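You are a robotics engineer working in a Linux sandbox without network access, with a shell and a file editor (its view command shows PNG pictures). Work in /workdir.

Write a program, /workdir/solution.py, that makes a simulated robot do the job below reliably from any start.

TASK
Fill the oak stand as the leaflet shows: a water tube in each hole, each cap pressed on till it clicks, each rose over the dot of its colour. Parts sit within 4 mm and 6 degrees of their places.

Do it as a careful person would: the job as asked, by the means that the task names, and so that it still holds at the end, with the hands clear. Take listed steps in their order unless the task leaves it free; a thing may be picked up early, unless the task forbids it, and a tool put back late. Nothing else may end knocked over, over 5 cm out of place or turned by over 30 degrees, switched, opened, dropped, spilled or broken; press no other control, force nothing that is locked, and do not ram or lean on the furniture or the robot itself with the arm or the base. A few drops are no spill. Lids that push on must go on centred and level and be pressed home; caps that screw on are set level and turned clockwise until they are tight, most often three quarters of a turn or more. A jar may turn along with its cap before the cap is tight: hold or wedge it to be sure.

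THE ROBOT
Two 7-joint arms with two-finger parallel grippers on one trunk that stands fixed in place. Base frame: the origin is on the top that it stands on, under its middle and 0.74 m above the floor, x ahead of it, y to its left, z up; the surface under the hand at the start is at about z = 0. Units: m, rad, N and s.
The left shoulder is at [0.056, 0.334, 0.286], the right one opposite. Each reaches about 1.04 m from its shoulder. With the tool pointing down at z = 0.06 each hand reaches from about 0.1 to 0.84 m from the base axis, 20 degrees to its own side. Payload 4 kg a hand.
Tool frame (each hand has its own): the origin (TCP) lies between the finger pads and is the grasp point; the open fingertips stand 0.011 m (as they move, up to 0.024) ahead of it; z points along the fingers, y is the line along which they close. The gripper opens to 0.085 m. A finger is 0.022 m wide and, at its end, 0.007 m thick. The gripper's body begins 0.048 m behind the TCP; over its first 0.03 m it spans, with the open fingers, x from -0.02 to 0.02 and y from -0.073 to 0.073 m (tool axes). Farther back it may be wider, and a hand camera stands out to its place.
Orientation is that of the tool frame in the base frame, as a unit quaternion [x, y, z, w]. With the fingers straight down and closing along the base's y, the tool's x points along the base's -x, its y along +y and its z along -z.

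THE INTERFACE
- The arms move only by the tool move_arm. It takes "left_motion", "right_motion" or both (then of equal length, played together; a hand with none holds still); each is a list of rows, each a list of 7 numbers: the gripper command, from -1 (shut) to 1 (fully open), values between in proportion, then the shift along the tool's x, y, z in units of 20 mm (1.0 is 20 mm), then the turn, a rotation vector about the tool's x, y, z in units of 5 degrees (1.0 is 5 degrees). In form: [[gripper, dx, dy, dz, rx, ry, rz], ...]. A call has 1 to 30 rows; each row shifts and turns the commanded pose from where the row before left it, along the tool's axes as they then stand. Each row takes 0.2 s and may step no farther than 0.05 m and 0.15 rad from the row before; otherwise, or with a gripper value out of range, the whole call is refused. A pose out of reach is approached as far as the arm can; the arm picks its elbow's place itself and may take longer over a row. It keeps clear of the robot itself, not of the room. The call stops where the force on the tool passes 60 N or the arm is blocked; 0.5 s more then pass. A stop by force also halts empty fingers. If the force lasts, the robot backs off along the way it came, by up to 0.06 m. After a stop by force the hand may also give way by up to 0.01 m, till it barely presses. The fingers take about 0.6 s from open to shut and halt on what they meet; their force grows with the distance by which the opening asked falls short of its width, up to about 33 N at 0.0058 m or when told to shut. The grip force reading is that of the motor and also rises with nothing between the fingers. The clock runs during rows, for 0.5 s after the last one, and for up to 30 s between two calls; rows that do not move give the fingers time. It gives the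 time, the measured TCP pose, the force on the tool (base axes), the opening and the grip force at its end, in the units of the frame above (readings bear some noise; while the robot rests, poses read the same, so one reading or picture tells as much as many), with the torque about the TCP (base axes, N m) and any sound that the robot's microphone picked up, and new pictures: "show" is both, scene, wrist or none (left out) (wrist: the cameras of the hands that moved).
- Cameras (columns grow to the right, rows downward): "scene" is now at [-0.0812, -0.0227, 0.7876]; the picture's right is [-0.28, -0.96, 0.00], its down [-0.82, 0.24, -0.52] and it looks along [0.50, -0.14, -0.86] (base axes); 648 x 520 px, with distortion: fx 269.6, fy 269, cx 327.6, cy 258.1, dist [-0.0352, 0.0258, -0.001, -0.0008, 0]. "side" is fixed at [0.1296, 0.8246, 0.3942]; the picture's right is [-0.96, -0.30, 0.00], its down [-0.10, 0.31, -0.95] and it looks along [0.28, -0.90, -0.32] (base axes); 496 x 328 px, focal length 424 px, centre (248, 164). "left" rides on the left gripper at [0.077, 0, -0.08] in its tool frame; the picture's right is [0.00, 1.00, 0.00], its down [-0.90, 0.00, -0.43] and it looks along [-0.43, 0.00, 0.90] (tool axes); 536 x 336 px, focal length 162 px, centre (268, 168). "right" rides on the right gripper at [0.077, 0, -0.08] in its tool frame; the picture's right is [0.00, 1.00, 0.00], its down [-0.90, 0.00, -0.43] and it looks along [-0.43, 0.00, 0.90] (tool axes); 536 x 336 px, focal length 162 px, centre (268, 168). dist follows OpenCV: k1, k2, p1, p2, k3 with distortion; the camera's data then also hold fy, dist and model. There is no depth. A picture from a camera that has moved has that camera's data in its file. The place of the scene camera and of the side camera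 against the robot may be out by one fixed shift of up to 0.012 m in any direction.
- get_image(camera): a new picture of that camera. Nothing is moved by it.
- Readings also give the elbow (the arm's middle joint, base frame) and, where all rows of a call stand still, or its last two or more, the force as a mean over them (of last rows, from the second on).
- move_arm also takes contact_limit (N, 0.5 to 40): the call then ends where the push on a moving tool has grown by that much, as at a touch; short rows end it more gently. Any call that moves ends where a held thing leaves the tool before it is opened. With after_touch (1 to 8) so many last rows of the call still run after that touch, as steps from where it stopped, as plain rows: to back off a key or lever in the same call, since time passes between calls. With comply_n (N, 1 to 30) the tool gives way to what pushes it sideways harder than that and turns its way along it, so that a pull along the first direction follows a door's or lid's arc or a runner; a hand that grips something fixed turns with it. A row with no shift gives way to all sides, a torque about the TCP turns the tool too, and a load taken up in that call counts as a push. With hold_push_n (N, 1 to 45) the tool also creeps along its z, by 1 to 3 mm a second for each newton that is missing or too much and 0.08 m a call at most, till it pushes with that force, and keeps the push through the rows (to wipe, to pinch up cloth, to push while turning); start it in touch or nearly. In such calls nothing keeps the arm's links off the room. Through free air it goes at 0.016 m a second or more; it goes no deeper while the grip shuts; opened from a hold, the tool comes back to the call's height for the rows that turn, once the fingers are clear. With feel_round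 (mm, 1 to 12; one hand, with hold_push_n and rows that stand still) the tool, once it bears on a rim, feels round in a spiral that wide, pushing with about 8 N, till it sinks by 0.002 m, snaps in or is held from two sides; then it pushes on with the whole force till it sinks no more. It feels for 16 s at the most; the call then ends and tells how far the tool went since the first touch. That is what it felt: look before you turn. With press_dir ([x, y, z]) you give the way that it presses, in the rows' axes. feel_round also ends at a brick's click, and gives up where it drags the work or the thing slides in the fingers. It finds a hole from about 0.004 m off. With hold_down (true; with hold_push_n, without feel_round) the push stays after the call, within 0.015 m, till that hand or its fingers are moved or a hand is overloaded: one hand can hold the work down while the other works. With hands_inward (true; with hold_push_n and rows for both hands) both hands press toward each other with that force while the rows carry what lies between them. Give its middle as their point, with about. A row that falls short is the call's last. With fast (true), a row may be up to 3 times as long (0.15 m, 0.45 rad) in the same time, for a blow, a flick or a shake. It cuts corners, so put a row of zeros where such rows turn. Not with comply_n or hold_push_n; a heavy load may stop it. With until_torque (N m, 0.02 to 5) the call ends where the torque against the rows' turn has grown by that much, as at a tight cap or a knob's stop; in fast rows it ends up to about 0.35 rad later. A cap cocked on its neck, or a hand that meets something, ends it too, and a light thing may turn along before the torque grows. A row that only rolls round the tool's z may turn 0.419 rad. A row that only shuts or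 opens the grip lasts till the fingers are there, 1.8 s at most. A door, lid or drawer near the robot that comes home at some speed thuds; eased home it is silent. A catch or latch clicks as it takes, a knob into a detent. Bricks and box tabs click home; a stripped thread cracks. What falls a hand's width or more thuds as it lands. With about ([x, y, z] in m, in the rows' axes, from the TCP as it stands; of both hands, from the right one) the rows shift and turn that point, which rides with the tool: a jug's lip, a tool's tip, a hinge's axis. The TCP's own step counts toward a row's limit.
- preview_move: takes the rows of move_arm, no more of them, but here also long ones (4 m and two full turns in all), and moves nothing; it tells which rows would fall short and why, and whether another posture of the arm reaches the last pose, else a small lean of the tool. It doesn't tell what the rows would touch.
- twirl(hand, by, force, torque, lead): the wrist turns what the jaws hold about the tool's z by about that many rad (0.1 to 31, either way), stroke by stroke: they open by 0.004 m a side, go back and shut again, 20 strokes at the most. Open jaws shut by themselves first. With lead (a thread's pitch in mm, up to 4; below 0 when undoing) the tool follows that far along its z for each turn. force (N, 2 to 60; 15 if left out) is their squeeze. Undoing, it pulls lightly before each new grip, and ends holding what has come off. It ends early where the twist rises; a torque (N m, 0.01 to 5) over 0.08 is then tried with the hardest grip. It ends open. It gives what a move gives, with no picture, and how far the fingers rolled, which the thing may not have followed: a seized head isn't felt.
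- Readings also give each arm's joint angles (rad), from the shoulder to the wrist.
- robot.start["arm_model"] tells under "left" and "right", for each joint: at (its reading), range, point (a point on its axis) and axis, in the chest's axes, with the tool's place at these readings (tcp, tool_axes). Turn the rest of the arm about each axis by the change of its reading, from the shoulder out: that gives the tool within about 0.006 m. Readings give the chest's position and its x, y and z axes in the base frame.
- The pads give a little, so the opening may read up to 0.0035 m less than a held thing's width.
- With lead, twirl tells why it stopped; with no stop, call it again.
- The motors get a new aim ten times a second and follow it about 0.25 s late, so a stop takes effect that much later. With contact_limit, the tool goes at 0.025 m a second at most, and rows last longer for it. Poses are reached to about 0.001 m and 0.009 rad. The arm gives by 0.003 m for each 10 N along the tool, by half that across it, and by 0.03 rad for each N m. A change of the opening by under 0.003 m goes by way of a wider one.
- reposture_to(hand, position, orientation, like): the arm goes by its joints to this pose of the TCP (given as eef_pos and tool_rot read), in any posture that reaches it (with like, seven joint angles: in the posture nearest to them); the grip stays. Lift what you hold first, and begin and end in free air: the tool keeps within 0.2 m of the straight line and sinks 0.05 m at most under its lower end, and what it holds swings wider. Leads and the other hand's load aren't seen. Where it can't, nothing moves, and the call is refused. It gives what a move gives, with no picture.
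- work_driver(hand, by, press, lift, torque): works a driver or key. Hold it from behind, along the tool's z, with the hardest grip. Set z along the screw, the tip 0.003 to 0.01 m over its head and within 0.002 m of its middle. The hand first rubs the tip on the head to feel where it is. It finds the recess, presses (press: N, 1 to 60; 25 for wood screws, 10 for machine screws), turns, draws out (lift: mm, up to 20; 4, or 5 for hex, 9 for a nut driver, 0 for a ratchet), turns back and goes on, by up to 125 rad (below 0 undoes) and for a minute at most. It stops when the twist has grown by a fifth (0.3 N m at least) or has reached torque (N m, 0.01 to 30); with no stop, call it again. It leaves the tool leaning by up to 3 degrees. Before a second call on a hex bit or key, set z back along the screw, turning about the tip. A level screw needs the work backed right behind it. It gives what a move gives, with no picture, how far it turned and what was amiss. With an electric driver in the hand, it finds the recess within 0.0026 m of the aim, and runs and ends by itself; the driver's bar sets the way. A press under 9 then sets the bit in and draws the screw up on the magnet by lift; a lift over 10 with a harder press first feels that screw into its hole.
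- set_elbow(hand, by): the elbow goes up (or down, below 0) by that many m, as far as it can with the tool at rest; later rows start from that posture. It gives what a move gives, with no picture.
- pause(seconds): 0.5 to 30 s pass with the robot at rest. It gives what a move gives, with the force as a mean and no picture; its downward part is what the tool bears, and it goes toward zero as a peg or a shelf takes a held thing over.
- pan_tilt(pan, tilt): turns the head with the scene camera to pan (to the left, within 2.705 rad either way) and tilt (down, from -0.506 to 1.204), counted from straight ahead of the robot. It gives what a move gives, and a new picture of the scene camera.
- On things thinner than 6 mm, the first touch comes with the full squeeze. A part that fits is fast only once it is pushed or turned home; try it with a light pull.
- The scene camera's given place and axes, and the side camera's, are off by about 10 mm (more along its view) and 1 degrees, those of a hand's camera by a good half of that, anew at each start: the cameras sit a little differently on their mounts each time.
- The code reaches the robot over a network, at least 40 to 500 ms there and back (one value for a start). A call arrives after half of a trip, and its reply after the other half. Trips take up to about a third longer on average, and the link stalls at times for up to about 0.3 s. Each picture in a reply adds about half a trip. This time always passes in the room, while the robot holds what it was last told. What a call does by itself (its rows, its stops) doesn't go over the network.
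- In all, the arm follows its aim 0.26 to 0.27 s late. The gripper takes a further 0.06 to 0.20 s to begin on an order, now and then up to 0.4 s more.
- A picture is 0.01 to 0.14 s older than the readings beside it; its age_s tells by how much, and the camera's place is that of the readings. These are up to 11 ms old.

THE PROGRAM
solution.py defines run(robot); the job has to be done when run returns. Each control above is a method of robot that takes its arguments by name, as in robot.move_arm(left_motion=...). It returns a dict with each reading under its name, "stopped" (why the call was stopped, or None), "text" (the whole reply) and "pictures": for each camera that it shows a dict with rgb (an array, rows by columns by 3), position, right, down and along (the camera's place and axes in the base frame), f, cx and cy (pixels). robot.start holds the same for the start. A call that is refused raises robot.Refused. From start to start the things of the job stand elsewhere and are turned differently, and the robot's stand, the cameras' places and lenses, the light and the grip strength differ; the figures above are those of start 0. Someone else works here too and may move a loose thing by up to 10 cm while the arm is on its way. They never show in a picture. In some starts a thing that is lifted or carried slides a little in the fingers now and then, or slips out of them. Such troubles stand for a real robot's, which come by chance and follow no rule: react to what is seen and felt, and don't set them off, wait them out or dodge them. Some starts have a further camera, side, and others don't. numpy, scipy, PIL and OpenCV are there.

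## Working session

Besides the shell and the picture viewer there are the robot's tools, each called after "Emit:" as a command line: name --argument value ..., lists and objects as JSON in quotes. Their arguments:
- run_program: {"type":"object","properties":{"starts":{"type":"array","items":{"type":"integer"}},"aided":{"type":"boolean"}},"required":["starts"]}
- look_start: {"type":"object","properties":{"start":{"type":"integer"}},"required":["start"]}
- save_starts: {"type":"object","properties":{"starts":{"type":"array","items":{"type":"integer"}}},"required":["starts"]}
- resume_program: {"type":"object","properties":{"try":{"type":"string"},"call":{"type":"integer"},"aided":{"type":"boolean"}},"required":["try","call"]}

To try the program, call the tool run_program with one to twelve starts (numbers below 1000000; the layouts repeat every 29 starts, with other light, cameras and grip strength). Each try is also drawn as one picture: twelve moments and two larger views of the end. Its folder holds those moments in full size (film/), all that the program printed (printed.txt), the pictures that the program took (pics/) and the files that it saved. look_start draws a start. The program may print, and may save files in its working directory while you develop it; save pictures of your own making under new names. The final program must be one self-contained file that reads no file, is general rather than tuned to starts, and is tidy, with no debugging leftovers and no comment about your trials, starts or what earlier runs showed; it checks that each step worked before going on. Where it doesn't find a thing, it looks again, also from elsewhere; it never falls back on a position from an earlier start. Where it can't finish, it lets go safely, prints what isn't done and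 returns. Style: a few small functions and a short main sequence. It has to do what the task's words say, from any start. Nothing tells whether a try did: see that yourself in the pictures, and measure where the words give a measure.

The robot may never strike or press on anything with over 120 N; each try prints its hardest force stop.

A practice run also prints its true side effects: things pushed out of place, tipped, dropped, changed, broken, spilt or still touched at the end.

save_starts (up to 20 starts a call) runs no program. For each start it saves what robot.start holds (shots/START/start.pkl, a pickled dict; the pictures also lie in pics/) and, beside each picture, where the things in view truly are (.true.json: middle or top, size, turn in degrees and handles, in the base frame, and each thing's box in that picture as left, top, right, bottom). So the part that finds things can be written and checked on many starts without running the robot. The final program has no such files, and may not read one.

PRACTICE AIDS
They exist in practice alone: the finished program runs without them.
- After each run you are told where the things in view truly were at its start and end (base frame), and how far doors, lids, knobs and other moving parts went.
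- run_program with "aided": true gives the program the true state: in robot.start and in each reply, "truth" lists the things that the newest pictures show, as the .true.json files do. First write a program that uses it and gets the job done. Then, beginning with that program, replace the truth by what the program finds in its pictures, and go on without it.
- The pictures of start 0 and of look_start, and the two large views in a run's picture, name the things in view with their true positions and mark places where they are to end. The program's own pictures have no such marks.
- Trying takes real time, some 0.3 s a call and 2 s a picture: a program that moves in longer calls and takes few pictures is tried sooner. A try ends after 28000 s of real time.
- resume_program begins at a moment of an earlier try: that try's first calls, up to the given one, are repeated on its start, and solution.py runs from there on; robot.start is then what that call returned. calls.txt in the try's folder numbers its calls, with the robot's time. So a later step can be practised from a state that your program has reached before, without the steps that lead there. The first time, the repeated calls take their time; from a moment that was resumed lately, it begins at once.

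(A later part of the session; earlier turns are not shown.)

```bash
cd /workdir; sed -n 380,720p main.py
```

```text
        scores.append(cv2.filter2D(picture, -1, inside / inside.sum() - sum(b / b.sum() for b in borders) / 2))
    k, i, j = np.unravel_index(np.argmax(scores), np.shape(scores))
    return pose(grid[i, j] * [1, 1, 0], Z * np.radians(yaws[k]))


def spot_furniture(views):
    """Boxes round the tube block, the stem rest and the leaflet, which leans back from its lower edge."""
    block = spot_box(views, darkness, 0.03, (0.12, 0.16), range(-90, 90, 5))
    rest = spot_box(views, woodiness, 0.006, (0.175, 0.376), range(-90, 90, 3))
    edge = spot_box(views, brightness, 0, (0.02, 0.42), range(-30, 31, 2), True) @ pose(-X * 0.012)
    return [(block, (0.11, 0.156, 0.06)), (rest, (0.18, 0.38, 0.018)),
            (edge @ pose(turn=Y * np.radians(22)) @ pose([0.05, 0, 0.14]), (0.1, 0.43, 0.3))]


def spot_parts(kind, views, count):
    """Rough poses of up to so many parts of a kind, the likeliest first; their pixels are claimed."""
    poses, scores = [], []
    for height, lean, covered in kind.lies:
        marks = kind.marks[kind.marks[:, 2] > covered] - [*kind.marks[0, :3], 0, 0]
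        cells = ground(height, 0.0025).reshape(-1, 3)
        cells = cells[likeness(marks[:1], np.eye(3)[None], cells, views).max(0) > 0.7]
        for yaw in range(0, 360, 4 if lean else 360):
            turn = pose(turn=Z * np.radians(yaw)) @ pose(turn=Y * np.radians(lean))
            score = likeness(marks, turn[None, :3, :3], cells, views)
            good = score.max(0) > 0.85
            poses += [(cell, turn) for cell in cells[good]]
            scores.append(np.clip(score[:, good] - 0.6, 0, 1) ** 2 * (1 - height))
    cells, scores, parts = np.reshape([cell for cell, _ in poses], (-1, 3)), np.hstack(scores), []
    while poses and len(parts) < count:
        scores *= [view.at(view.unclaimed, cells) > 0.5 for view in views]
        totals = np.sort(scores, axis=0)[-4:].sum(0) * (scores.max(0) > 0.055)
        if totals.max() == 0:
            break
        cell, turn = poses[totals.argmax()]
        parts.append(pose(cell) @ turn @ pose(-kind.marks[0, :3]))
        claim(kind, parts[-1], views)
        scores[:, norm((cells - cell)[:, :2], axis=1) < 0.016] = 0
    return parts


def claim(kind, part, views):
    for view in views:
        view.claim(put(part, lathe([(radius * 1.5, z) for radius, z in kind.bulk])))


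def blossom_hue(rose, views):
    """The colour of a rose's head in the view where it is nearest and clear of the fingers."""
    head = put(rose, Z * 0.17 + corners(0.012))
    views = [view for view in views if np.isfinite(view.colour(head)).all()]
    best = min(views, default=None, key=lambda view: norm(view.pose[:3, 3] - head.mean(0))
               + (view.colour(head).max() < 80) + (view.project(head)[:, 1].max() > FINGER_ROW) / 4)
    return np.full(3, np.inf) if best is None else hue(best.colour(head))


def dot_hue(hole, views):
    """The colour of the dot on the stand's side under a hole, in the view where it stands out most."""
    dot = hole @ pose([-STAND[0] / 2, 0, 0.018])
    disc, strip = put(dot, corners([0, 0.008, 0.006])), put(dot, corners([0, 0.048, 0.006]))

    def clearness(view):
        height = norm(np.diff(view.project(put(dot, [-0.012 * Z, 0.012 * Z])), axis=0))
        facing = put(inv(dot), view.pose[:3, 3])[0] < 0
        return np.nan_to_num((view.colour(disc).max() - view.colour(strip).max()) * min(height, 6) * facing)

    return hue(max(views, key=clearness).colour(disc))


# ---------------------------------------------------------------- arms

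class Arm:
    """One arm: its readings, its room to move and its moves."""

    def __init__(self, cell, side):
        self.cell, self.side, self.sign = cell, side, 1 if side == 'left' else -1
        self.opening, self.load, self.taken_at = 0.085, [], None  # load: the (kind, pose in the hand) of what it holds
        self.camera = Camera(cell.reply['pictures'][side], self.pose)
        self.shoulder = np.add(cell.reply['chest position'], cell.reply['arm_model'][side]['point'][1])
        self.home = hand_pose([0.35, self.sign * 0.47, 0.35], 180)

    def read(self, name):
        return self.cell.reply[f'{self.side}_{name}']

    @property
    def pose(self):
        return pose(self.read('eef_pos'), Rotation.from_quat(self.read('tool_rot')).as_rotvec())

    @property
    def other(self):
        return self.cell.right if self.side == 'left' else self.cell.left

    def rows(self, path):
        steps = [inv(A) @ B for A, B in zip([self.pose] + path, path)]
        return [[self.opening / 0.0425 - 1, *(S[:3, 3] / 0.02).tolist(), *(np.degrees(turn_of(S)) / 5).tolist()]
                for S in steps]

    def follow(self, path, **options):
        """Plays the path; False if it ended early."""
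        rows = self.rows(path)
        for i in range(0, len(rows), 30):
            self.cell.reply = reply = self.cell.robot.move_arm(**{self.side + '_motion': rows[i:i + 30]}, **options)
            if reply['stopped'] or 'out of reach' in reply['text']:
                return False
        return True

    def go(self, goal, step=0.02, **options):
        return self.follow(between(self.pose, goal, step), **options)

    def shift(self, by, step=0.02, **options):
        return self.go(pose(by) @ self.pose, step, **options)

    def settle(self, point, target):
        """Corrects the tool's place until its point is on the target."""
        for _ in range(3):
            if norm(target - put(self.pose, point)) > 0.0007:
                self.shift(target - put(self.pose, point))

    def set_opening(self, width):
        self.opening = float(width)
        self.follow([self.pose] * 2)

    def look(self):
        self.follow([self.pose], show='wrist')
        return View(self.cell.reply['pictures'][self.side], self.camera, self.pose, self.boxes() + self.other.boxes())

    def boxes(self):
        """The fingers, their links and the palm."""
        half, tip = self.read('opening') / 2, fingertip(self.read('opening'))
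        parts = [([0, side * (half + 0.005), tip - 0.025], (0.023, 0.01, 0.052)) for side in (-1, 1)]
        parts += [([0, side * (half + 0.02), -0.04], (0.04, 0.03, 0.05)) for side in (-1, 1)]
        return [(self.pose @ pose(middle), size) for middle, size in parts + [(-0.12 * Z, (0.07, 0.1, 0.14))]]

    def clearance(self, poses, opening=None, alone=False):
        """For each pose, the gap between the hand with its load and everything known."""
        spheres = hand_spheres(self.opening if opening is None else opening)
        boxes, other = self.cell.boxes(), self.other
        if not alone:
            spheres = np.vstack([spheres] + [load_spheres(*load) for load in self.load])
            boxes += [(other.pose @ pose([0.015, 0, -0.17]), (0.17, 0.14, 0.38))]
            boxes += [box_round(kind, other.pose @ hold) for kind, hold in other.load]
        return (box_distance(boxes, np.array([put(T, spheres[:, :3]) for T in poses])) - spheres[:, 3]).min(1)

    def comfort(self, poses):
        """For each pose, how far the wrist is inside the shell that it can reach."""
        span = norm(np.array([put(T, -0.31 * Z) for T in poses]) - self.shoulder, axis=1)
        return np.minimum(span - 0.25, 0.72 - span)

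    def last_joint(self, goal):
        """About where the last joint would stand at the goal after rolling the short way, in degrees."""
        turned = [bearing(put(T, -0.31 * Z) - self.shoulder) for T in (self.pose, goal)]
        roll = np.degrees(swing_and_roll(self.pose, goal)[1]) + wrap(turned[1] - turned[0])
        return np.degrees(self.read('joint angles')[6]) + self.sign * roll

    def can_follow(self, path):
        every = (len(path) - 1) // 30 + 1
        try:
            reply = self.cell.robot.preview_move(**{self.side + '_motion': self.rows(path[::-every][::-1])})
        except self.cell.robot.Refused:
            return False
        return 'every row is in reach' in reply['text']

    def route(self, goal, then=()):
        """The lowest free path up, across and down to the goal from which the poses in then can be reached."""
        start, previews, joint = self.pose, 0, abs(self.last_joint(goal))
        margin = min(0.012, *self.clearance([start, goal]) - 0.002)
        onward = [T for A, B in zip([goal, *then], then) for T in between(A, B)]
        lowest = max(min(start[2, 3], goal[2, 3]), 0.13)
        heights = [lowest] + [h for h in (0.17, 0.22, 0.3, 0.38) if h > lowest + 0.02]
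        rounds = [joint > 180] + [joint <= 180] * int(abs(joint - 180) < 35)
        for height, long_way in product(heights, rounds):
            ways_up = [[pose(way * max(height - T[2, 3], 0) / way[2]) @ T for way in (Z, -T[:3, 2]) if way[2] > 0.45]
                       for T in (start, goal)]
            paths = (between(start, A) + between(A, B, long_way=long_way) + between(B, goal) for A, B in product(*ways_up))
            path = next((p for p in paths if self.comfort(p).min() > -0.03 and self.clearance(p).min() > margin), None)
            if path and self.can_follow(path + onward):
                return path
            previews += bool(path)
            if previews == 3:
                break

    def visit(self, goals, gap=0.012, then=()):
        """Goes to the first of the goals that is clear and can be reached."""
        for k in np.flatnonzero((self.comfort(goals) > 0) & (self.clearance(goals) > gap))[:16] if len(goals) else ():
            path = self.route(goals[k], then)
            if path:
                return self.follow(path)
        return False

    def park(self):
        """Takes the hand out of the way, high at its own side, and untwists the arm."""
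        easy = np.array([-0.65, 0.2, -0.3, 1.65, 0.05, 1.3, 0.3])
        if norm(self.pose[:3, 3] - self.home[:3, 3]) > 0.01 and not self.visit([self.home]):
            self.shift(Z * max(self.home[2, 3] - self.pose[2, 3], 0), 0.04)
        if abs(self.read('joint angles') - easy).max() > 0.7:
            try:
                self.cell.reply = self.cell.robot.reposture_to(
                    hand=self.side, position=self.home[:3, 3].tolist(), like=easy.tolist(),
                    orientation=Rotation.from_matrix(self.home[:3, :3]).as_quat().tolist())
            except self.cell.robot.Refused:
                pass


def fingertip(opening):
    return 0.024 - 0.013 * (opening / 0.085) ** 2


def hand_spheres(opening):
    """The hand, its camera and the wrist as spheres (x, y, z, radius) in the tool frame."""
    w, tip = opening / 2, fingertip(opening)
    finger = [(x, w + 0.004, tip - z, 0.005) for x in (-0.007, 0.007) for z in (0.005, 0.018)]
    finger += [(0, w + 0.007, tip - 0.036, 0.012), (0, w / 2 + 0.025, -0.04, 0.02), (0, 0.04, -0.068, 0.025)]
    trunk = [(0, 0, -z, 0.045) for z in (0.11, 0.15, 0.19, 0.23, 0.27, 0.32)]
    trunk += [(0.077, 0, -0.085, 0.022), (0.055, 0, -0.11, 0.025), (-0.055, 0, -0.17, 0.035)]
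    return np.vstack([finger, np.multiply(finger, [1, -1, 1, 1]), trunk])


# ---------------------------------------------------------------- the workplace

class Cell:
    """The robot and what is known about the things in front of it."""

    def __init__(self, robot):
        self.robot, self.reply = robot, robot.start
        self.arms = self.left, self.right = Arm(self, 'left'), Arm(self, 'right')
        picture = robot.start['pictures']['scene']
        self.stand, _ = spot_stand(View(picture, Camera(picture)))
        self.dots, self.furniture = [], []
        self.loose = []  # (kind, pose, hue) of the parts that lie about
        self.filled = [0] * 5  # how many of the steps are done at each hole

    def seat(self, kind, hole):
        """Where a part belongs; the holes count from the left."""
        return self.stand @ pose([0, (2 - hole) * PITCH, kind.seat - HOLE_DEPTH])

    def placed(self):
        return [(kind, self.seat(kind, hole)) for hole, count in enumerate(self.filled) for kind in STEPS[:count]]

    def boxes(self):
        table, stand = (pose(-Z / 2), (4, 4, 1)), (self.stand @ pose(-Z * STAND[2] / 2), STAND)
        wall = (pose(self.stand[:3, 3] + X * 0.99), (1, 4, 4))
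        robot = [(pose(Z / 2), (0.09, 0.08, 1)), (pose([0.02, 0, 0.11]), (0.1, 0.05, 0.06))]
        robot += [(pose(arm.shoulder * [1, 1, 0.5]), (0.085, 0.085, 0.4)) for arm in self.arms]
        parts = [box_round(*item[:2]) for item in self.placed() + self.loose]
        return [table, stand, wall] + robot + self.furniture + parts


def overviews(cell, closer=0.):
    """Pictures of the whole table from both hands."""
    views = []
    for arm in cell.arms:
        arm.other.park()
        for ahead, aside, height, yaw, tilt in ((0.14, 0.42, 0.25, 70, 20), (0.24, 0.22, 0.3, 25, 0), (0.03, 0.1, 0.24, 0, 25)):
            if arm.visit([hand_pose([cell.stand[0, 3] + ahead + more, arm.sign * (aside + closer), height],
                                    arm.sign * yaw, tilt) for more in (0, 0.04, 0.08)]):
                views.append(arm.look())
    return views


def stand_views(cell):
    """Pictures of the stand from all round, from both hands; the first ones show its dots."""
    views = []
    for arm in cell.arms[::-1]:
        arm.other.park()
        for yaw, height, ahead, asides in ((0, 0.125, -0.03, (0.13, 0.1, 0.07)), (90, 0.13, 0, (0.04, -0.04, -0.1)),
                                           (180, 0.2, -0.02, (0.04, -0.04)), (180, 0.125, 0.02, (0.04, -0.04)),
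                                           (270, 0.13, 0, (0.04, -0.04, -0.1))):
            if arm.visit([hand_pose([cell.stand[0, 3] + ahead, arm.sign * aside + (yaw > 0) * cell.stand[1, 3], height],
                                    arm.sign * yaw, tilt) for tilt in (0, -15, 15) for aside in asides]):
                views.append(arm.look())
    return views


def take_stock(cell, views):
    """Notes the furniture and the loose parts that the views show."""
    cell.furniture, cell.loose = spot_furniture(views), []
    for view in views:
        view.claim(put(cell.furniture[-1][0], corners([0, 0.42, 0.28]) - 0.05 * X + 0.012 * Z))
    for kind, part in cell.placed():
        claim(kind, part, views)
    for kind in (TUBE, ROSE, CAP):
        missing = sum(count <= STEPS.index(kind) for count in cell.filled)
        cell.loose += [(kind, part, blossom_hue(part, views) if kind is ROSE else None)
                       for part in spot_parts(kind, views, missing)]


def get_bearings(cell):
    """Finds the stand, the errors of the hands' cameras, the dots' colours and the loose things."""
    wide = overviews(cell)
    views = wide + stand_views(cell)
    rough, _ = max((spot_stand(view, cell.stand) for view in wide), key=lambda found: found[1])
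    cell.stand, shares = fit(corners(STAND) - Z * STAND[2] / 2, rough, views, (0.02, 0.02, 0, 0, 0, 0.1), (-1e-4, 1),
                             channel='wood', reaches=(12, 8, 5, 3, 2, 2), contrast=12,
                             cameras=[arm.camera for arm in cell.arms])
    if np.median(shares) < 0.5:
        raise Setback('the stand was not found')
    cell.dots = np.array([dot_hue(cell.seat(TUBE, hole), views) for hole in range(5)])
    take_stock(cell, wide)


# ---------------------------------------------------------------- picking up

def grip_pose(kind, part, roll, tilt):
    """The hand round the part, with the fingertips just above what it lies on."""
    hand = part @ hand_pose(Z * kind.grip, roll, tilt) @ pose(-Z * kind.depth)
    tips = put(hand, corners([0.022, kind.opening, 0]) + 0.023 * Z)[:, 2].min()
    return pose(Z * max(put(part, lathe(kind.bulk))[:, 2].min() + 0.003 - tips, 0)) @ hand


def places(arm, kind, hole, hold):
    """(cost, pose over the hole, pose when seated) for each way round that the hand can set the part in."""
    seats = [arm.cell.seat(kind, hole) @ pose(turn=Z * np.radians(yaw)) @ inv(hold) for yaw in range(0, 360, 15)]
    rise = kind.entry - kind.seat + HOVER
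    overs = [pose(Z * rise) @ T for T in seats]
    gap = np.minimum(arm.clearance(seats, kind.opening, True), arm.clearance(overs, kind.opening, True))
    ease = np.minimum(arm.comfort(seats), arm.comfort(overs))
    wanted = heading(-45 if kind is ROSE else 180)
    options = [(angle((T @ arm.camera.mount)[:2, 3] - (T @ hold)[:2, 3], wanted[:2]) / 90
                + max(0.02 - gap[k], 0) * 100 + max(0.05 - ease[k], 0) * 30, overs[k], T)
               for k, T in enumerate(seats) if gap[k] > 0 and ease[k] > 0]
    return sorted(options, key=lambda option: option[0])


def grips(cell, kind, part, hole):
    """(arm, roll, tilt) for each way to take the part from which it can be set in, the best first."""
    options = []
    for arm, tilt in product(cell.arms, kind.tilts):
        onward = places(arm, kind, hole, inv(hand_pose(Z * kind.grip, 0, tilt) @ pose(-Z * kind.depth)))
        hands = [grip_pose(kind, part, roll, tilt) for roll in range(0, 360, 15)]
        gap, ease = arm.clearance(hands, kind.opening, True), arm.comfort(hands)
        for k, hand in enumerate(hands):
            if onward and gap[k] > 0 and ease[k] > 0 and abs(hand[2, 1]) < 0.2 and hand[2, 2] < -0.45:
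                twist = angle(hand[:2, 0], (hand[:3, 3] - arm.shoulder)[:2])
                cost = (angle(hand[:3, 2], -Z) / 20 + max(twist - 135, 0) / 30 + angle(hand[:3, 0], -X) / 300
                        + max(0.015 - box_gap(arm, kind, hand), 0) * 200 + max(0.05 - ease[k], 0) * 30)
                options.append((cost + onward[0][0], arm, 15 * k, tilt))
    return [option[1:] for option in sorted(options, key=lambda option: option[0])]


def box_gap(arm, kind, hand):
    """The gap between the hand and the things beside it, leaving out what the part lies on."""
    spheres = hand_spheres(kind.opening)
    lowest = (put(hand, spheres[:, :3])[:, 2] - spheres[:, 3]).min()
```

```bash
cd /workdir; sed -n 720,1200p main.py
```

```text
    lowest = (put(hand, spheres[:, :3])[:, 2] - spheres[:, 3]).min()
    boxes = [(T, size) for T, size in arm.cell.boxes() if put(T, corners(size))[:, 2].max() > lowest]
    return (box_distance(boxes, put(hand, spheres[:, :3])) - spheres[:, 3]).min()


def look_again(kind, part, views):
    """The pose of a loose part from close views; a Setback if it is not there."""
    upright, depth = part[2, 2] > 0.7, len(views) > 1
    slack = (0.005, 0.005, 0.003 * depth, 0, 0, 0) if upright else (0.004 * depth, 0.005, 0.008, 0.06, 0.04 * depth, 0)
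    shown = (kind.lies[0][2] if upright else -1, 0.095)
    found, shares = measure(kind, part, views, slack, kind.marks[0, 2], shown)
    if kind is CAP and shares[-1] < 0.8:
        centre = pose(middle(CAP, found) + 0.0055 * Z)
        on_side = [fit(lathe(CAP.profile) - Z * 0.0065, centre @ axis_pose(0, heading(yaw)), views,
                       (0.002, 0.004, 0.004, 0.3, 0, 0)) for yaw in range(0, 180, 30)]
        found, shares = max([(found, shares + 0.1)] + [(T @ pose(-Z * 0.0065), met) for T, met in on_side],
                            key=lambda result: result[1].sum())
    if shares[-1] < 0.55:
        raise Setback(f'the {kind.name} is not where it was seen')
    return found


def hollowness(view, face, inner, solid):
    """How much darker the ring of this radius on an end face is than the solid points (in the face's frame)."""
    return np.median(view.at(view.rgb[1], put(face, solid))) / np.median(view.at(view.rgb[1], put(face, lathe([(inner, 0)]))))


def is_upright(cap, view):
    """A cap's top has a narrow hole, its underside a wide and dark one."""
    return cap[2, 2] > 0.7 and hollowness(view, cap @ pose(Z * 0.013), 0.0068, lathe([(0.0103, 0)])) < 1.5


def open_end_up(cell, tube):
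    """Looks at an end of a lying tube; gives its pose with z towards the open end."""
    for arm in sorted(cell.arms, key=lambda arm: -arm.sign * tube[1, 3]):
        arm.other.park()
        if watch(arm, middle(TUBE, tube), (bearing(tube[:3, 2]), bearing(-tube[:3, 2])), 40, 35):
            view = arm.look()
            tube = look_again(TUBE, tube, [view])
            if put(inv(tube), view.pose[:3, 3])[2] < 0.04:
                tube = end_for_end(TUBE, tube)
            is_open = hollowness(view, tube @ pose(Z * 0.08), 0.004, np.outer(np.arange(-0.06, -0.02, 0.005), Z)) > 1.6
            return tube if is_open else end_for_end(TUBE, tube)
    raise Setback('the lying tube cannot be looked at')


def approach(cell, kind, part, hole):
    """Brings a hand over the part, a little to its side; gives the arm and the roll and tilt of its grip."""
    shift = (middle(kind, part) - put(part, Z * kind.grip)) * [1, 1, 0] + 0.1 * Z
    for arm, roll, tilt in grips(cell, kind, part, hole)[:20]:
        arm.other.park()
        hand = grip_pose(kind, part, roll, tilt)
        overs = [pose(shift) @ hand @ pose(Y * aside) for aside in (0.035, -0.035, 0)]
        if arm.visit(overs, 0.005, [pose(Z * 0.035) @ hand, hand]):
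            return arm, roll, tilt
    raise Setback(f'the {kind.name} cannot be reached')


def squeeze_gently(arm):
    """Closes in small steps until the fingers get no farther; so they hold with a few newtons and crush no rose."""
    width = arm.opening
    while width > 0.015:
        arm.set_opening(width + 0.004)
        arm.set_opening(width - 0.0031)
        width = arm.read('opening')
        if arm.read('grip_force') > 2.5 and width - arm.opening > 0.0025:
            return


def holding(arm, kind):
    least = 0.015 if kind is ROSE else 2 * kind.bulk[0][0] - 0.005
    return arm.read('opening') > least and arm.read('grip_force') > 1.5


def pick(cell, kind, part, hole):
    """Takes up the part; gives the arm and the part's pose in its hand."""
    if kind is TUBE and part[2, 2] < 0.7:
        part = open_end_up(cell, part)
    arm, roll, tilt = approach(cell, kind, part, hole)
    views = [arm.look()]
    seen = look_again(kind, part, views)
    if angle(seen[:3, 2], part[:3, 2]) < 45:
        arm.opening = kind.opening
        arm.go(pose(Z * 0.035) @ grip_pose(kind, seen, roll, tilt))
        views.append(arm.look())
        seen = look_again(kind, seen, views)
    if kind is CAP and not is_upright(seen, views[-1]):
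        turn_cap(cell, seen, hole)
        raise Setback('the cap had to be turned')
    return arm, lift(arm, kind, seen, grip_pose(kind, seen, roll, tilt))


def lift(arm, kind, part, hand):
    """Goes down to the grip, closes and lifts; gives the part's pose in the hand."""
    arm.go(pose(Z * 0.03) @ hand)
    if not arm.shift(Z * (hand[2, 3] - arm.pose[2, 3]), 0.005, contact_limit=4):
        blocked = arm.pose[2, 3] - hand[2, 3] > 0.005
        arm.shift(Z * (0.05 if blocked else 0.003))
        if blocked:
            raise Setback(f'the fingers met something beside the {kind.name}')
    squeeze_gently(arm) if kind is ROSE else arm.set_opening(0)
    hold = inv(arm.pose) @ part
    hold[1, 3] -= put(hold, Z * kind.grip)[1]
    if not holding(arm, kind):
        arm.set_opening(kind.opening)
    arm.load, arm.taken_at = [(kind, hold)], arm.pose
    arm.shift(Z * 0.06, 0.012)
    if not holding(arm, kind):
        raise Setback(f'the {kind.name} did not come up')
    return hold


def turn_cap(cell, cap, hole):
    """Takes a cap that lies on its side or upside down to a free spot and tips it over, a quarter turn at a time."""
    arm, hold = pick(cell, ASKEW_CAP, cap, hole)
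    tilt = np.degrees(np.arcsin(arm.pose[2, 0]))
    spots = ground(0.012, 0.03).reshape(-1, 3)
    spots = sorted(spots[box_distance(cell.boxes()[1:], spots) > 0.055], key=lambda spot: norm(spot - [0.35, 0, 0]))
    lows = np.array([hand_pose(spot, yaw, tilt - np.copysign(90, tilt)) @ pose(-middle(CAP, hold))
                     for spot, yaw in product(spots[:12], range(0, 360, 30))])
    if not arm.visit(pose(Z * 0.04) @ lows[arm.clearance(pose(Z * 0.012) @ lows, alone=True) > 0.006]):
        raise Setback('there is no room to turn the cap')
    tipped = set_down(arm) @ hold
    if cap[2, 2] > 0.7:
        centre = middle(CAP, tipped) * [1, 1, 0] + 0.012 * Z
        turn_cap(cell, axis_pose(centre, -tipped[:3, 2] * [1, 1, 0]) @ pose(-Z * CAP.grip), hole)


def set_down(arm):
    """Lowers the load until it touches, lets go and rises; gives the tool's pose at letting go."""
    arm.shift(-Z * 0.06, 0.005, contact_limit=3)
    arm.set_opening(arm.load[0][0].opening)
    arm.load, at = [], arm.pose
    arm.shift(Z * 0.06)
    return at


# ---------------------------------------------------------------- setting in

def load_spheres(kind, hold):
    radius, z = np.transpose(kind.bulk)
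    stations = np.linspace(radius[0], z[-1] - min(radius[-1], z[-1] / 2), 9)
    return np.column_stack([put(hold, stations[:, None] * Z), np.interp(stations, z, radius)])


def watch(arm, point, sides, elevation=25, leeway=75):
    """Brings the hand's camera to see the point from about one of these sides; False if there is no such place."""
    boxes, options = arm.cell.boxes(), []
    for side, distance in product(range(0, 360, 15), (0.16, 0.19, 0.23, 0.27)):
        eye = point + distance * (heading(side) * np.cos(np.radians(elevation)) + Z * np.sin(np.radians(elevation)))
        off = abs(wrap(np.subtract(sides, side))).min()
        cost = off / 20 + distance * 15 + max(-arm.sign * heading(side)[1], 0) * 3
        if off < leeway and not hidden(boxes, eye, point + 0.02 * unit(eye - point)):
            for tilt, roll in product((30, 45, 60), (-np.pi / 2, np.pi / 2)):
                goal = hand_pose(eye, side, tilt) @ pose(turn=Z * roll) @ pose(-arm.camera.mount[:3, 3])
                options.append((cost + tilt / 60 + max(0.06 - arm.comfort([goal])[0], 0) * 30, goal))
    return arm.visit([goal for _, goal in sorted(options, key=lambda option: option[0])], 0.015)


def carry(arm, kind, hole, hold):
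    """Brings the part over its hole."""
    paths = (arm.route(over, [seated]) for _, over, seated in places(arm, kind, hole, hold)[:12])
    path = next((path for path in paths if path), None)
    if not (path and arm.follow(path) and holding(arm, kind)):
        raise Setback(f'the {kind.name} did not get to the stand')


def mouth_of(cell, kind, hole, views):
    """The middle of the opening that takes the part, with z along the way in."""
    floor = cell.seat(TUBE, hole)
    if kind is TUBE:
        return floor @ pose(Z * HOLE_DEPTH)
    below = STEPS[STEPS.index(kind) - 1]
    top, shares = seated_pose(cell, below, hole, views)
    if shares.max() < 0.4:
        raise Setback(f'the {below.name} in hole {hole + 1} was not seen')
    mouth = put(top, Z * below.bulk[-1][1])
    return axis_pose(mouth, mouth - floor[:3, 3])


def seated_pose(cell, kind, hole, views):
    if kind is TUBE:
        return measure(TUBE, cell.seat(TUBE, hole), views, (0.001, 0.001, 0.002, 0.04, 0.04, 0), 0.02, (0.043, 1))
    return fit(lathe(CAP.profile), cell.seat(CAP, hole), views, (0.003, 0.003, 0.002, 0, 0, 0), (0.002, 1),
               reaches=(6, 4, 2, 2))


def line_up(arm, kind, hole, hold, eyes):
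    """Measures the part in the hand and its opening, and moves it over that; gives the hold and the opening."""
    for _ in range(5):
        views = [eye.look() for eye in eyes]
        slack = (0.004, 0.002, 0.004, 0.15, 0.2, 0) if kind is ROSE else (0.004, 0.0005, 0.004, 0.02, 0.2, 0)
        part, shares = measure(kind, arm.pose @ aligned_to_fingers(hold), views, slack, kind.grip, (-1, 0.095))
        if shares.max() < 0.35 or not holding(arm, kind):
            break
        hold, mouth = inv(arm.pose) @ part, mouth_of(arm.cell, kind, hole, views)
        goal = aligned(part, mouth @ pose(Z * HOVER))
        if norm(goal[:3, 3] - part[:3, 3]) < 0.008 and angle(goal[:3, 2], part[:3, 2]) < 6:
            return hold, mouth
        if arm.clearance([goal @ inv(hold)], alone=True)[0] < 0 or not arm.go(goal @ inv(hold)):
            break
    raise Setback(f'the {kind.name} could not be lined up')


def aligned_to_fingers(hold):
    """The hold rolled about the part's axis so that its y is along the fingers' line of closing."""
    return hold @ pose(turn=Z * np.radians(bearing(hold[1, :3]) - 90))


def push_in(arm, kind, hold, mouth):
    """Lowers the part into its opening; True if it went all the way, and a cap clicked."""
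    above = aligned(arm.pose @ hold, mouth @ pose(Z * 0.006))
    arm.go(above @ inv(hold), 0.012)
    arm.settle(hold[:3, 3], above[:3, 3])

    def left_to_go():
        return put(inv(mouth) @ arm.pose, hold[:3, 3])[2] + kind.entry - kind.seat

    for force in (3, 7, 12) if kind is CAP else (7, 12):
        arm.shift(-mouth[:3, 2] * (left_to_go() + (0.006 if kind is CAP else 0.001)), 0.005, contact_limit=force)
        done = 'snap' in arm.cell.reply['text'] if kind is CAP else left_to_go() < 0.004
        if done or left_to_go() > kind.entry - kind.seat - 0.003:
            break
    return done


def set_in(arm, kind, hole, hold):
    """Sets the carried part in, stands it upright and lets go."""
    cell = arm.cell
    foot = put(arm.pose, hold[:3, 3])
    own = bearing((arm.pose @ arm.camera.mount)[:3, 3] - foot)
    eyes = [arm] + [arm.other] * watch(arm.other, foot - 0.01 * Z, (own - kind.apart, own + kind.apart))
    for _ in range(4):
        hold, mouth = line_up(arm, kind, hole, hold, eyes)
        if push_in(arm, kind, hold, mouth) and holding(arm, kind):
            break
        arm.shift(Z * (mouth[2, 3] + HOVER - put(arm.pose, hold[:3, 3])[2]), 0.01)
    else:
        raise Setback(f'the {kind.name} did not go in')
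    seat = cell.seat(kind, hole)
    upright = aligned(arm.pose @ hold, pose(Z * (put(arm.pose, hold[:3, 3])[2] - seat[2, 3])) @ seat)
    arm.go(upright @ inv(hold), 0.004)
    arm.settle(put(hold, Z * kind.grip), put(upright, Z * kind.grip))
    arm.set_opening(kind.opening)
    arm.go(arm.pose @ pose(-Z * 0.05))
    if not is_seated(cell, kind, hole, [eyes[-1].look()]):
        raise Setback(f'the {kind.name} did not stay in place')


def is_seated(cell, kind, hole, views):
    seat = cell.seat(kind, hole)
    if kind is ROSE:
        above_cap = ROSE.marks[(ROSE.marks[:, 2] > 0.085) & (ROSE.marks[:, 3] > 0)]
        return likeness(above_cap * [1, 1, 1, 1, 9], seat[None, :3, :3], seat[None, :3, 3], views).min() > 0.6
    part, shares = seated_pose(cell, kind, hole, views)
    return shares.max() > 0.4 and abs(part[2, 3] - seat[2, 3]) < 0.004


# ---------------------------------------------------------------- the job

def next_part(cell, kind, hole):
    """Takes the loose part for this hole off the list."""
    for k, (other, part, colour) in enumerate(cell.loose):
        if other is kind and (colour is None or norm(cell.dots - colour, axis=1).argmin() == hole):
            return cell.loose.pop(k)[1]
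    raise Setback(f'no {kind.name} was seen')


def let_go(arm):
    """Sets down what the hand may still hold where it was taken from, and opens the hand."""
    if arm.load and holding(arm, arm.load[0][0]):
        arm.visit([pose(Z * 0.06) @ arm.taken_at], 0)
        set_down(arm)
    arm.opening, arm.load = 0.085, []


def fill(cell, kind, hole):
    """Does one step at one hole, looking round anew after each setback; False if it cannot be done."""
    for attempt in range(8):
        try:
            arm, hold = pick(cell, kind, next_part(cell, kind, hole), hole)
            carry(arm, kind, hole, hold)
            set_in(arm, kind, hole, hold)
            cell.filled[hole] += 1
            return True
        except Setback as setback:
            print(f'hole {hole + 1}: {setback}')
        finally:
            for arm in cell.arms:
                let_go(arm)
        take_stock(cell, overviews(cell, 0.04 * (-1) ** attempt))
    return False


def work(cell):
    for step, kind in enumerate(STEPS):
        if kind is CAP and min(cell.filled) == step:
            take_stock(cell, overviews(cell))
        for hole in range(5):
            if cell.filled[hole] == step and not fill(cell, kind, hole):
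                print(f'not done: the {kind.name} of hole {hole + 1} from the left')


def run(robot):
    cell = Cell(robot)
    try:
        cell.left.park()
        get_bearings(cell)
        work(cell)
    except Setback as setback:
        print(f'not done: {setback}')
    for arm in cell.arms:
        arm.park()
```

```bash
cd /workdir; cat dev.py; cat mk.py; cat drop.py; cat off.py; cat ed.py; cat o.sh; cat calls.py; ls runs | tail -20
```

```text
class Logged:
    def __init__(self, robot):
        self.robot, self.start, self.Refused, self.log = robot, robot.start, robot.Refused, []
        self.keep('start', {}, robot.start)
    def keep(self, name, args, reply):
        r = dict(reply)
        r['pictures'] = {c: {k: v for k, v in p.items() if k != 'rgb'} for c, p in reply.get('pictures', {}).items()}
        self.log.append((name, args, r))
    def __getattr__(self, name):
        def call(**args):
            try: reply = getattr(self.robot, name)(**args)
            except self.Refused as e:
                say('REFUSED', name, str(e)[:200]); raise
            self.keep(name, args, reply)
            if name != 'preview_move':
                extra = [l[:150] for l in reply['text'].split('\n') if not l.startswith(('left_', 'right_', 'chest', 'head', 'time', 'pictures', 'left joints', 'right joints'))]
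                if extra: say('    .', name, extra)
            return reply
        return call

def say(*t):
    print(len(LOG.log) - 1, *t, file=OUT, flush=True)
def mm(v): return np.round(np.asarray(v) * 1000, 1)
def ps(T): return f'{mm(T[:3,3])} lean {angle(T[:3,2],Z):.1f}@{bearing(T[:3,2]):.0f}'
def truth_near(kind, T):
    c = put(T, Z * kind.bulk[-1][1] / 2)
    for n, a, r in LOG.log[:-4:-1]:
        ts = [t for t in r.get('truth') or [] if {'tube': 'water', 'cap': 'cap', 'rose': 'single'}[kind.name] in t['name']]
        if ts:
            t = min(ts, key=lambda t: norm(t['centre'] - c))
            return f"err {mm(c - t['centre'])} true tilt {t['tilt']}"
    return ''
def spy(name, after):
    f = globals()[name]
    def g(*a, **k):
        r = f(*a, **k); after(r, *a, **k); return r
    globals()[name] = g
spy('measure', lambda r, kind, guess, views, slack, pivot, *a: say('  measure', kind.name, ps(r[0]), 'moved', mm((inv(guess) @ r[0] @ pose(Z * pivot))[:3, 3] - Z * pivot), 'turned %.1f' % angle(guess[:3, 2], r[0][:3, 2]), r[1].round(2), truth_near(kind, r[0])))
spy('seated_pose', lambda r, cell, kind, hole, views: say('  seated', kind.name, mm((r[0] @ pose(Z * kind.bulk[-1][1]))[:3, 3] - put(cell.seat(kind, hole), Z * kind.bulk[-1][1])), r[1].round(2), truth_near(kind, r[0])))
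spy('approach', lambda r, cell, kind, part, hole: say('PICK', kind.name, hole, r[0].side, r[1:], ps(part), 't=%.0f' % cell.reply['time']))
spy('pick', lambda r, *a: say('  picked', mm(r[0].read('opening')), r[0].read('grip_force')))
spy('carry', lambda r, arm, *a: say('  carried', mm(arm.pose[:3, 3]), 'cam', round(bearing(arm.pose[:3, 0])), mm(arm.read('opening')), arm.read('grip_force'), np.round(arm.read('joint angles'), 1)))
spy('watch', lambda r, arm, point, sides, *a: say('  watch', r, arm.side, round(bearing((arm.pose @ arm.camera.mount)[:3, 3] - point)), 'wanted', np.round(sides), 'dist', mm(norm((arm.pose @ arm.camera.mount)[:3, 3] - point)), 'tilt', round(angle(arm.pose[:3, 2], -Z)), np.round(arm.read('joint angles'), 1)))
spy('push_in', lambda r, arm, kind, hold, mouth: say('  push', r, 'foot', mm(put(arm.pose, hold[:3, 3]) - mouth[:3, 3]), 'F', arm.read('force')))
spy('is_seated', lambda r, cell, kind, hole, views: say('  is_seated', r, truth_near(kind, cell.seat(kind, hole))))
spy('take_stock', lambda r, cell, views: say('STOCK', len(views), [(mm(T[:2, 3]), round(bearing(T[:3, 0]))) for T, s in cell.furniture], *[f'\n    {k.name} {ps(p)} ' + (str(norm(cell.dots - c, axis=1).round(2)) if c is not None else '') for k, p, c in cell.loose]))
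spy('get_bearings', lambda r, cell: say('STAND', ps(cell.stand), cell.dots.astype(float).round(2).tolist()))
spy('hollowness', lambda r, *a: say('  hollow %.2f' % r))
spy('look_again', lambda r, kind, part, views: say('  look_again', ps(r), truth_near(kind, r)) if r[2, 2] < 0.7 and kind is not ROSE else None)
spy('set_down', lambda r, arm: say('  set_down', mm(r[:3, 3])))
_init = Setback.__init__
class Enough(BaseException): pass
SETBACKS = []
def _setback(self, *a):
    say('SETBACK', *a); _init(self, *a); SETBACKS.append(a)
    if len(SETBACKS) > MAX_SETBACKS: raise Enough()
Setback.__init__ = _setback

KINDS = {k.name: k for k in STEPS}
STATES = {}
def snapshot(cell):
    STATES[len(LOG.log) - 1] = dict(stand=cell.stand, dots=cell.dots, furniture=list(cell.furniture), filled=list(cell.filled),
        loose=[(k.name, p, c) for k, p, c in cell.loose],
        arms={a.side: dict({k: v for k, v in vars(a).items() if k not in ('cell', 'camera', 'load')}, camera=dict(vars(a.camera))) for a in cell.arms})
def restore(robot, st):
    cell = Cell.__new__(Cell)
    cell.robot, cell.reply = robot, robot.start
    cell.stand, cell.dots, cell.furniture, cell.filled = st['stand'], st['dots'], st['furniture'], list(st['filled'])
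    cell.loose = [(KINDS[k], p, c) for k, p, c in st['loose']]
    for side, d in st['arms'].items():
        a = Arm.__new__(Arm); vars(a).update(d); a.cell, a.load = cell, []
        a.camera = Camera.__new__(Camera); vars(a.camera).update(d['camera']); setattr(cell, side, a)
    cell.arms = cell.left, cell.right
    return cell
_fill = fill
def fill(cell, kind, hole):
    snapshot(cell); say('STATE', cell.filled, 't=%.0f' % cell.reply['time'], 'cpu %.0f' % __import__('time').process_time())
    if STOP_AT and sum(cell.filled) >= STOP_AT: raise Enough()
    return _fill(cell, kind, hole)

_run = run
def run(robot):
    import pickle, base64
    global LOG, OUT
    np.set_printoptions(suppress=True, linewidth=200)
    OUT = open('out.txt', 'w')
    LOG = Logged(robot)
    try:
        if 'experiment' in globals():
            experiment(restore(LOG, pickle.loads(base64.b64decode(RESUME))) if RESUME else Cell(LOG))
        elif RESUME:
            cell = restore(LOG, pickle.loads(base64.b64decode(RESUME)))
            work(cell)
            for arm in cell.arms: arm.park()
        else:
            _run(LOG)
    except Enough:
        print('stopped early')
    finally:
        pickle.dump(LOG.log, open('log.pkl', 'wb')); pickle.dump(STATES, open('states.pkl', 'wb'))
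import argparse,pickle,base64
p=argparse.ArgumentParser(); p.add_argument('--resume',nargs=2); p.add_argument('--max',type=int,default=3); p.add_argument('--stop',type=int,default=0); p.add_argument('--extra'); a=p.parse_args()
res=None
if a.resume: res=base64.b64encode(pickle.dumps(pickle.load(open(f'runs/{a.resume[0]}/states.pkl','rb'))[int(a.resume[1])])).decode()
s=open('main.py').read()+open('dev.py').read()+f'\nMAX_SETBACKS={a.max}\nSTOP_AT={a.stop}\nRESUME={res!r}\n'+(open(a.extra).read() if a.extra else '')
compile(s,'solution.py','exec'); open('solution.py','w').write(s)

DROPS = {('tube', 1): 0.4, ('tube', 3): 0.7, ('cap', 0): 0.4, ('cap', 2): 0.6, ('cap', 3): 0.7, ('rose', 1): 0.3, ('rose', 3): 0.6}
_carry = carry
def carry(arm, kind, hole, hold):
    share = DROPS.pop((kind.name, hole), None)
    if share is None: return _carry(arm, kind, hole, hold)
    paths = (arm.route(over, [seated]) for _, over, seated in places(arm, kind, hole, hold)[:12])
    path = next((path for path in paths if path), None)
    k = max(int(len(path) * share), 1)
    arm.follow(path[:k]); arm.opening = 0.06; arm.follow(path[k:k + 2])
    say('DROPPED', mm(arm.pose[:3, 3]))
    raise Setback('dropped on purpose')
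from main import *
from load import *
from truth import things
import time,pickle
np.set_printoptions(precision=2,suppress=True,linewidth=190)
def mm(v): return np.round(np.asarray(v) * 1000, 1)
def ps(T): return f'{mm(T[:3,3])} lean {angle(T[:3,2],Z):.1f}@{bearing(T[:3,2]):.0f}'
KINDS={k.name:k for k in STEPS}
NAMES={'tube': 'water', 'cap': 'cap', 'rose': 'single'}
def truth_near(L,i,kind,T):
    c=put(T,Z*kind.bulk[-1][1]/2)
    for n,a,r in L[i:max(i-3,0):-1]:
        ts=[t for t in r.get('truth') or [] if NAMES[kind.name] in t['name']]
        if ts:
            t=min(ts,key=lambda t:norm(t['centre']-c)); return f"err {mm(c-t['centre'])} true tilt {t['tilt']}"
def cell_of(run,at=None):
    S=pickle.load(open(f'/workdir/runs/{run}/states.pkl','rb')); st=S[max([k for k in S if k<=at] or [min(S)]) if at is not None else min(S)]
    cell=Cell.__new__(Cell)
    cell.stand, cell.dots, cell.furniture, cell.filled = st['stand'], st['dots'], st['furniture'], list(st['filled'])
    cell.loose = [(KINDS[k], p, c) for k, p, c in st['loose']]
    for side, d in st['arms'].items():
        a = Arm.__new__(Arm); vars(a).update(d); a.cell, a.load = cell, []
        a.camera = Camera.__new__(Camera); vars(a.camera).update(d['camera']); setattr(cell, side, a)
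    cell.arms = cell.left, cell.right
    return cell
def view_at(cell,L,i):
    r=L[i][2]; side=[s for s in r['pictures'] if s in ('left','right')][0]; cell.reply=r; arm=getattr(cell,side)
    v=View(pic(L,i,side),arm.camera,arm.pose,arm.boxes()+arm.other.boxes()); v.file=r['pictures'][side]['file']; v.i=i; v.side=side
    return v
def looks(L,lo,hi): return [i for i in range(max(lo,1),min(hi+1,len(L))) if L[i][2].get('pictures')]
def draw(v,shapes,scale=4,half=60,centre=None):
    im=cv2.resize(cv2.imread(v.file),None,fx=scale,fy=scale,interpolation=cv2.INTER_CUBIC)
    for pts,col in shapes:
        mix,_=outline(v,pts); P=mix@pts
        for p,s in zip(v.project(P),v.sees(P)): cv2.circle(im,tuple(np.rint((p+0.5)*scale).astype(int)),1,col if s else (255,0,0),-1)
    c=np.rint((v.project(shapes[0][0].mean(0) if centre is None else centre)+0.5)*scale).astype(int); h=half*scale
    im=cv2.copyMakeBorder(im,h,h,h,h,0); c=np.clip(c,0,[536*scale,336*scale])
    im=im[c[1]:c[1]+2*h,c[0]:c[0]+2*h].copy(); cv2.putText(im,f'{v.i} {v.side}',(3,14),0,0.5,(0,0,255),1); return im
def sheet(ims,cols,out='v/a.png'):
    ims=list(ims)
    while len(ims)%cols: ims.append(ims[0]*0)
    cv2.imwrite(out,np.vstack([np.hstack(ims[i:i+cols]) for i in range(0,len(ims),cols)]))
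import re
class Ed:
    def __init__(self,f='main.py'): self.f=f; self.s=open(f).read()
    def rep(self,a,b):
        assert self.s.count(a)==1,(self.s.count(a),a)
        self.s=self.s.replace(a,b)
    def fn(self,name,new,indent=''):
        L=self.s.split('\n'); i=[k for k,l in enumerate(L) if l.startswith(indent+'def '+name+'(')]
        assert len(i)==1,(name,i); i=i[0]; j=i+1
        while j<len(L) and (L[j]=='' or L[j].startswith(indent+' ')): j+=1
        while L[j-1]=='': j-=1
        self.s='\n'.join(L[:i]+new.rstrip('\n').split('\n')+L[j:])
        self.s=re.sub(r'\n{4,}','\n\n\n',self.s)
    def save(self): open(self.f,'w').write(self.s)
#!/bin/bash
cut -c1-${W:-175} runs/$1/out.txt | sed -e 's/move_arm \["stopped in row \([0-9]*\) ([a-z]* hand): the force on the tool changed.*/touch \1/' -e "s/move_arm \['heard: snap'.*/snap/"
import sys,numpy as np
from load import load
from main import *
def show(run,lo=0,hi=99999):
    L=load(run)
    for i,(n,a,r) in enumerate(L):
        if not lo<=i<hi: continue
        if n=='preview_move':
            print(i,'preview',list(a)[0][0],len(list(a.values())[0]),r['text'].replace('\n',' | ')[:230]); continue
        if n!='move_arm': print(i,n,a); continue
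        s='left' if 'left_motion' in a else 'right'
        T=pose(r[s+'_eef_pos'],Rotation.from_quat(r[s+'_tool_rot']).as_rotvec())
        extra=[l[:120] for l in r['text'].split('\n') if not l.startswith(('left_','right_','chest','head','time','pictures','left joints','right joints'))]
        print(i,s[0],len(a[s+'_motion']),'t%.0f'%r['time'],np.round(T[:3,3]*1000,1),'yaw %.0f tilt %.0f'%(np.degrees(np.arctan2(-T[0,1],T[1,1])),np.degrees(np.arcsin(T[2,0]))),'q7 %.2f'%r[s+'_joint angles'][6],'op %.1f/%.1f'%(r[s+'_opening']*1000,r[s+'_grip_force']),'F',r[s+'_force'],[p['file'][-13:-4] for p in r['pictures'].values()] or '',extra or '')
if __name__=='__main__': show(sys.argv[1],*map(int,sys.argv[2:]))
010_start0
011_start0
012_start0
013_start101
013_start102
013_start103
013_start104
014_start0
015_start0
016_start0
017_start0
018_start0
019_start14
019_start19
019_start26
019_start8
020_start0
021_start3
022_start14
022_start8
```

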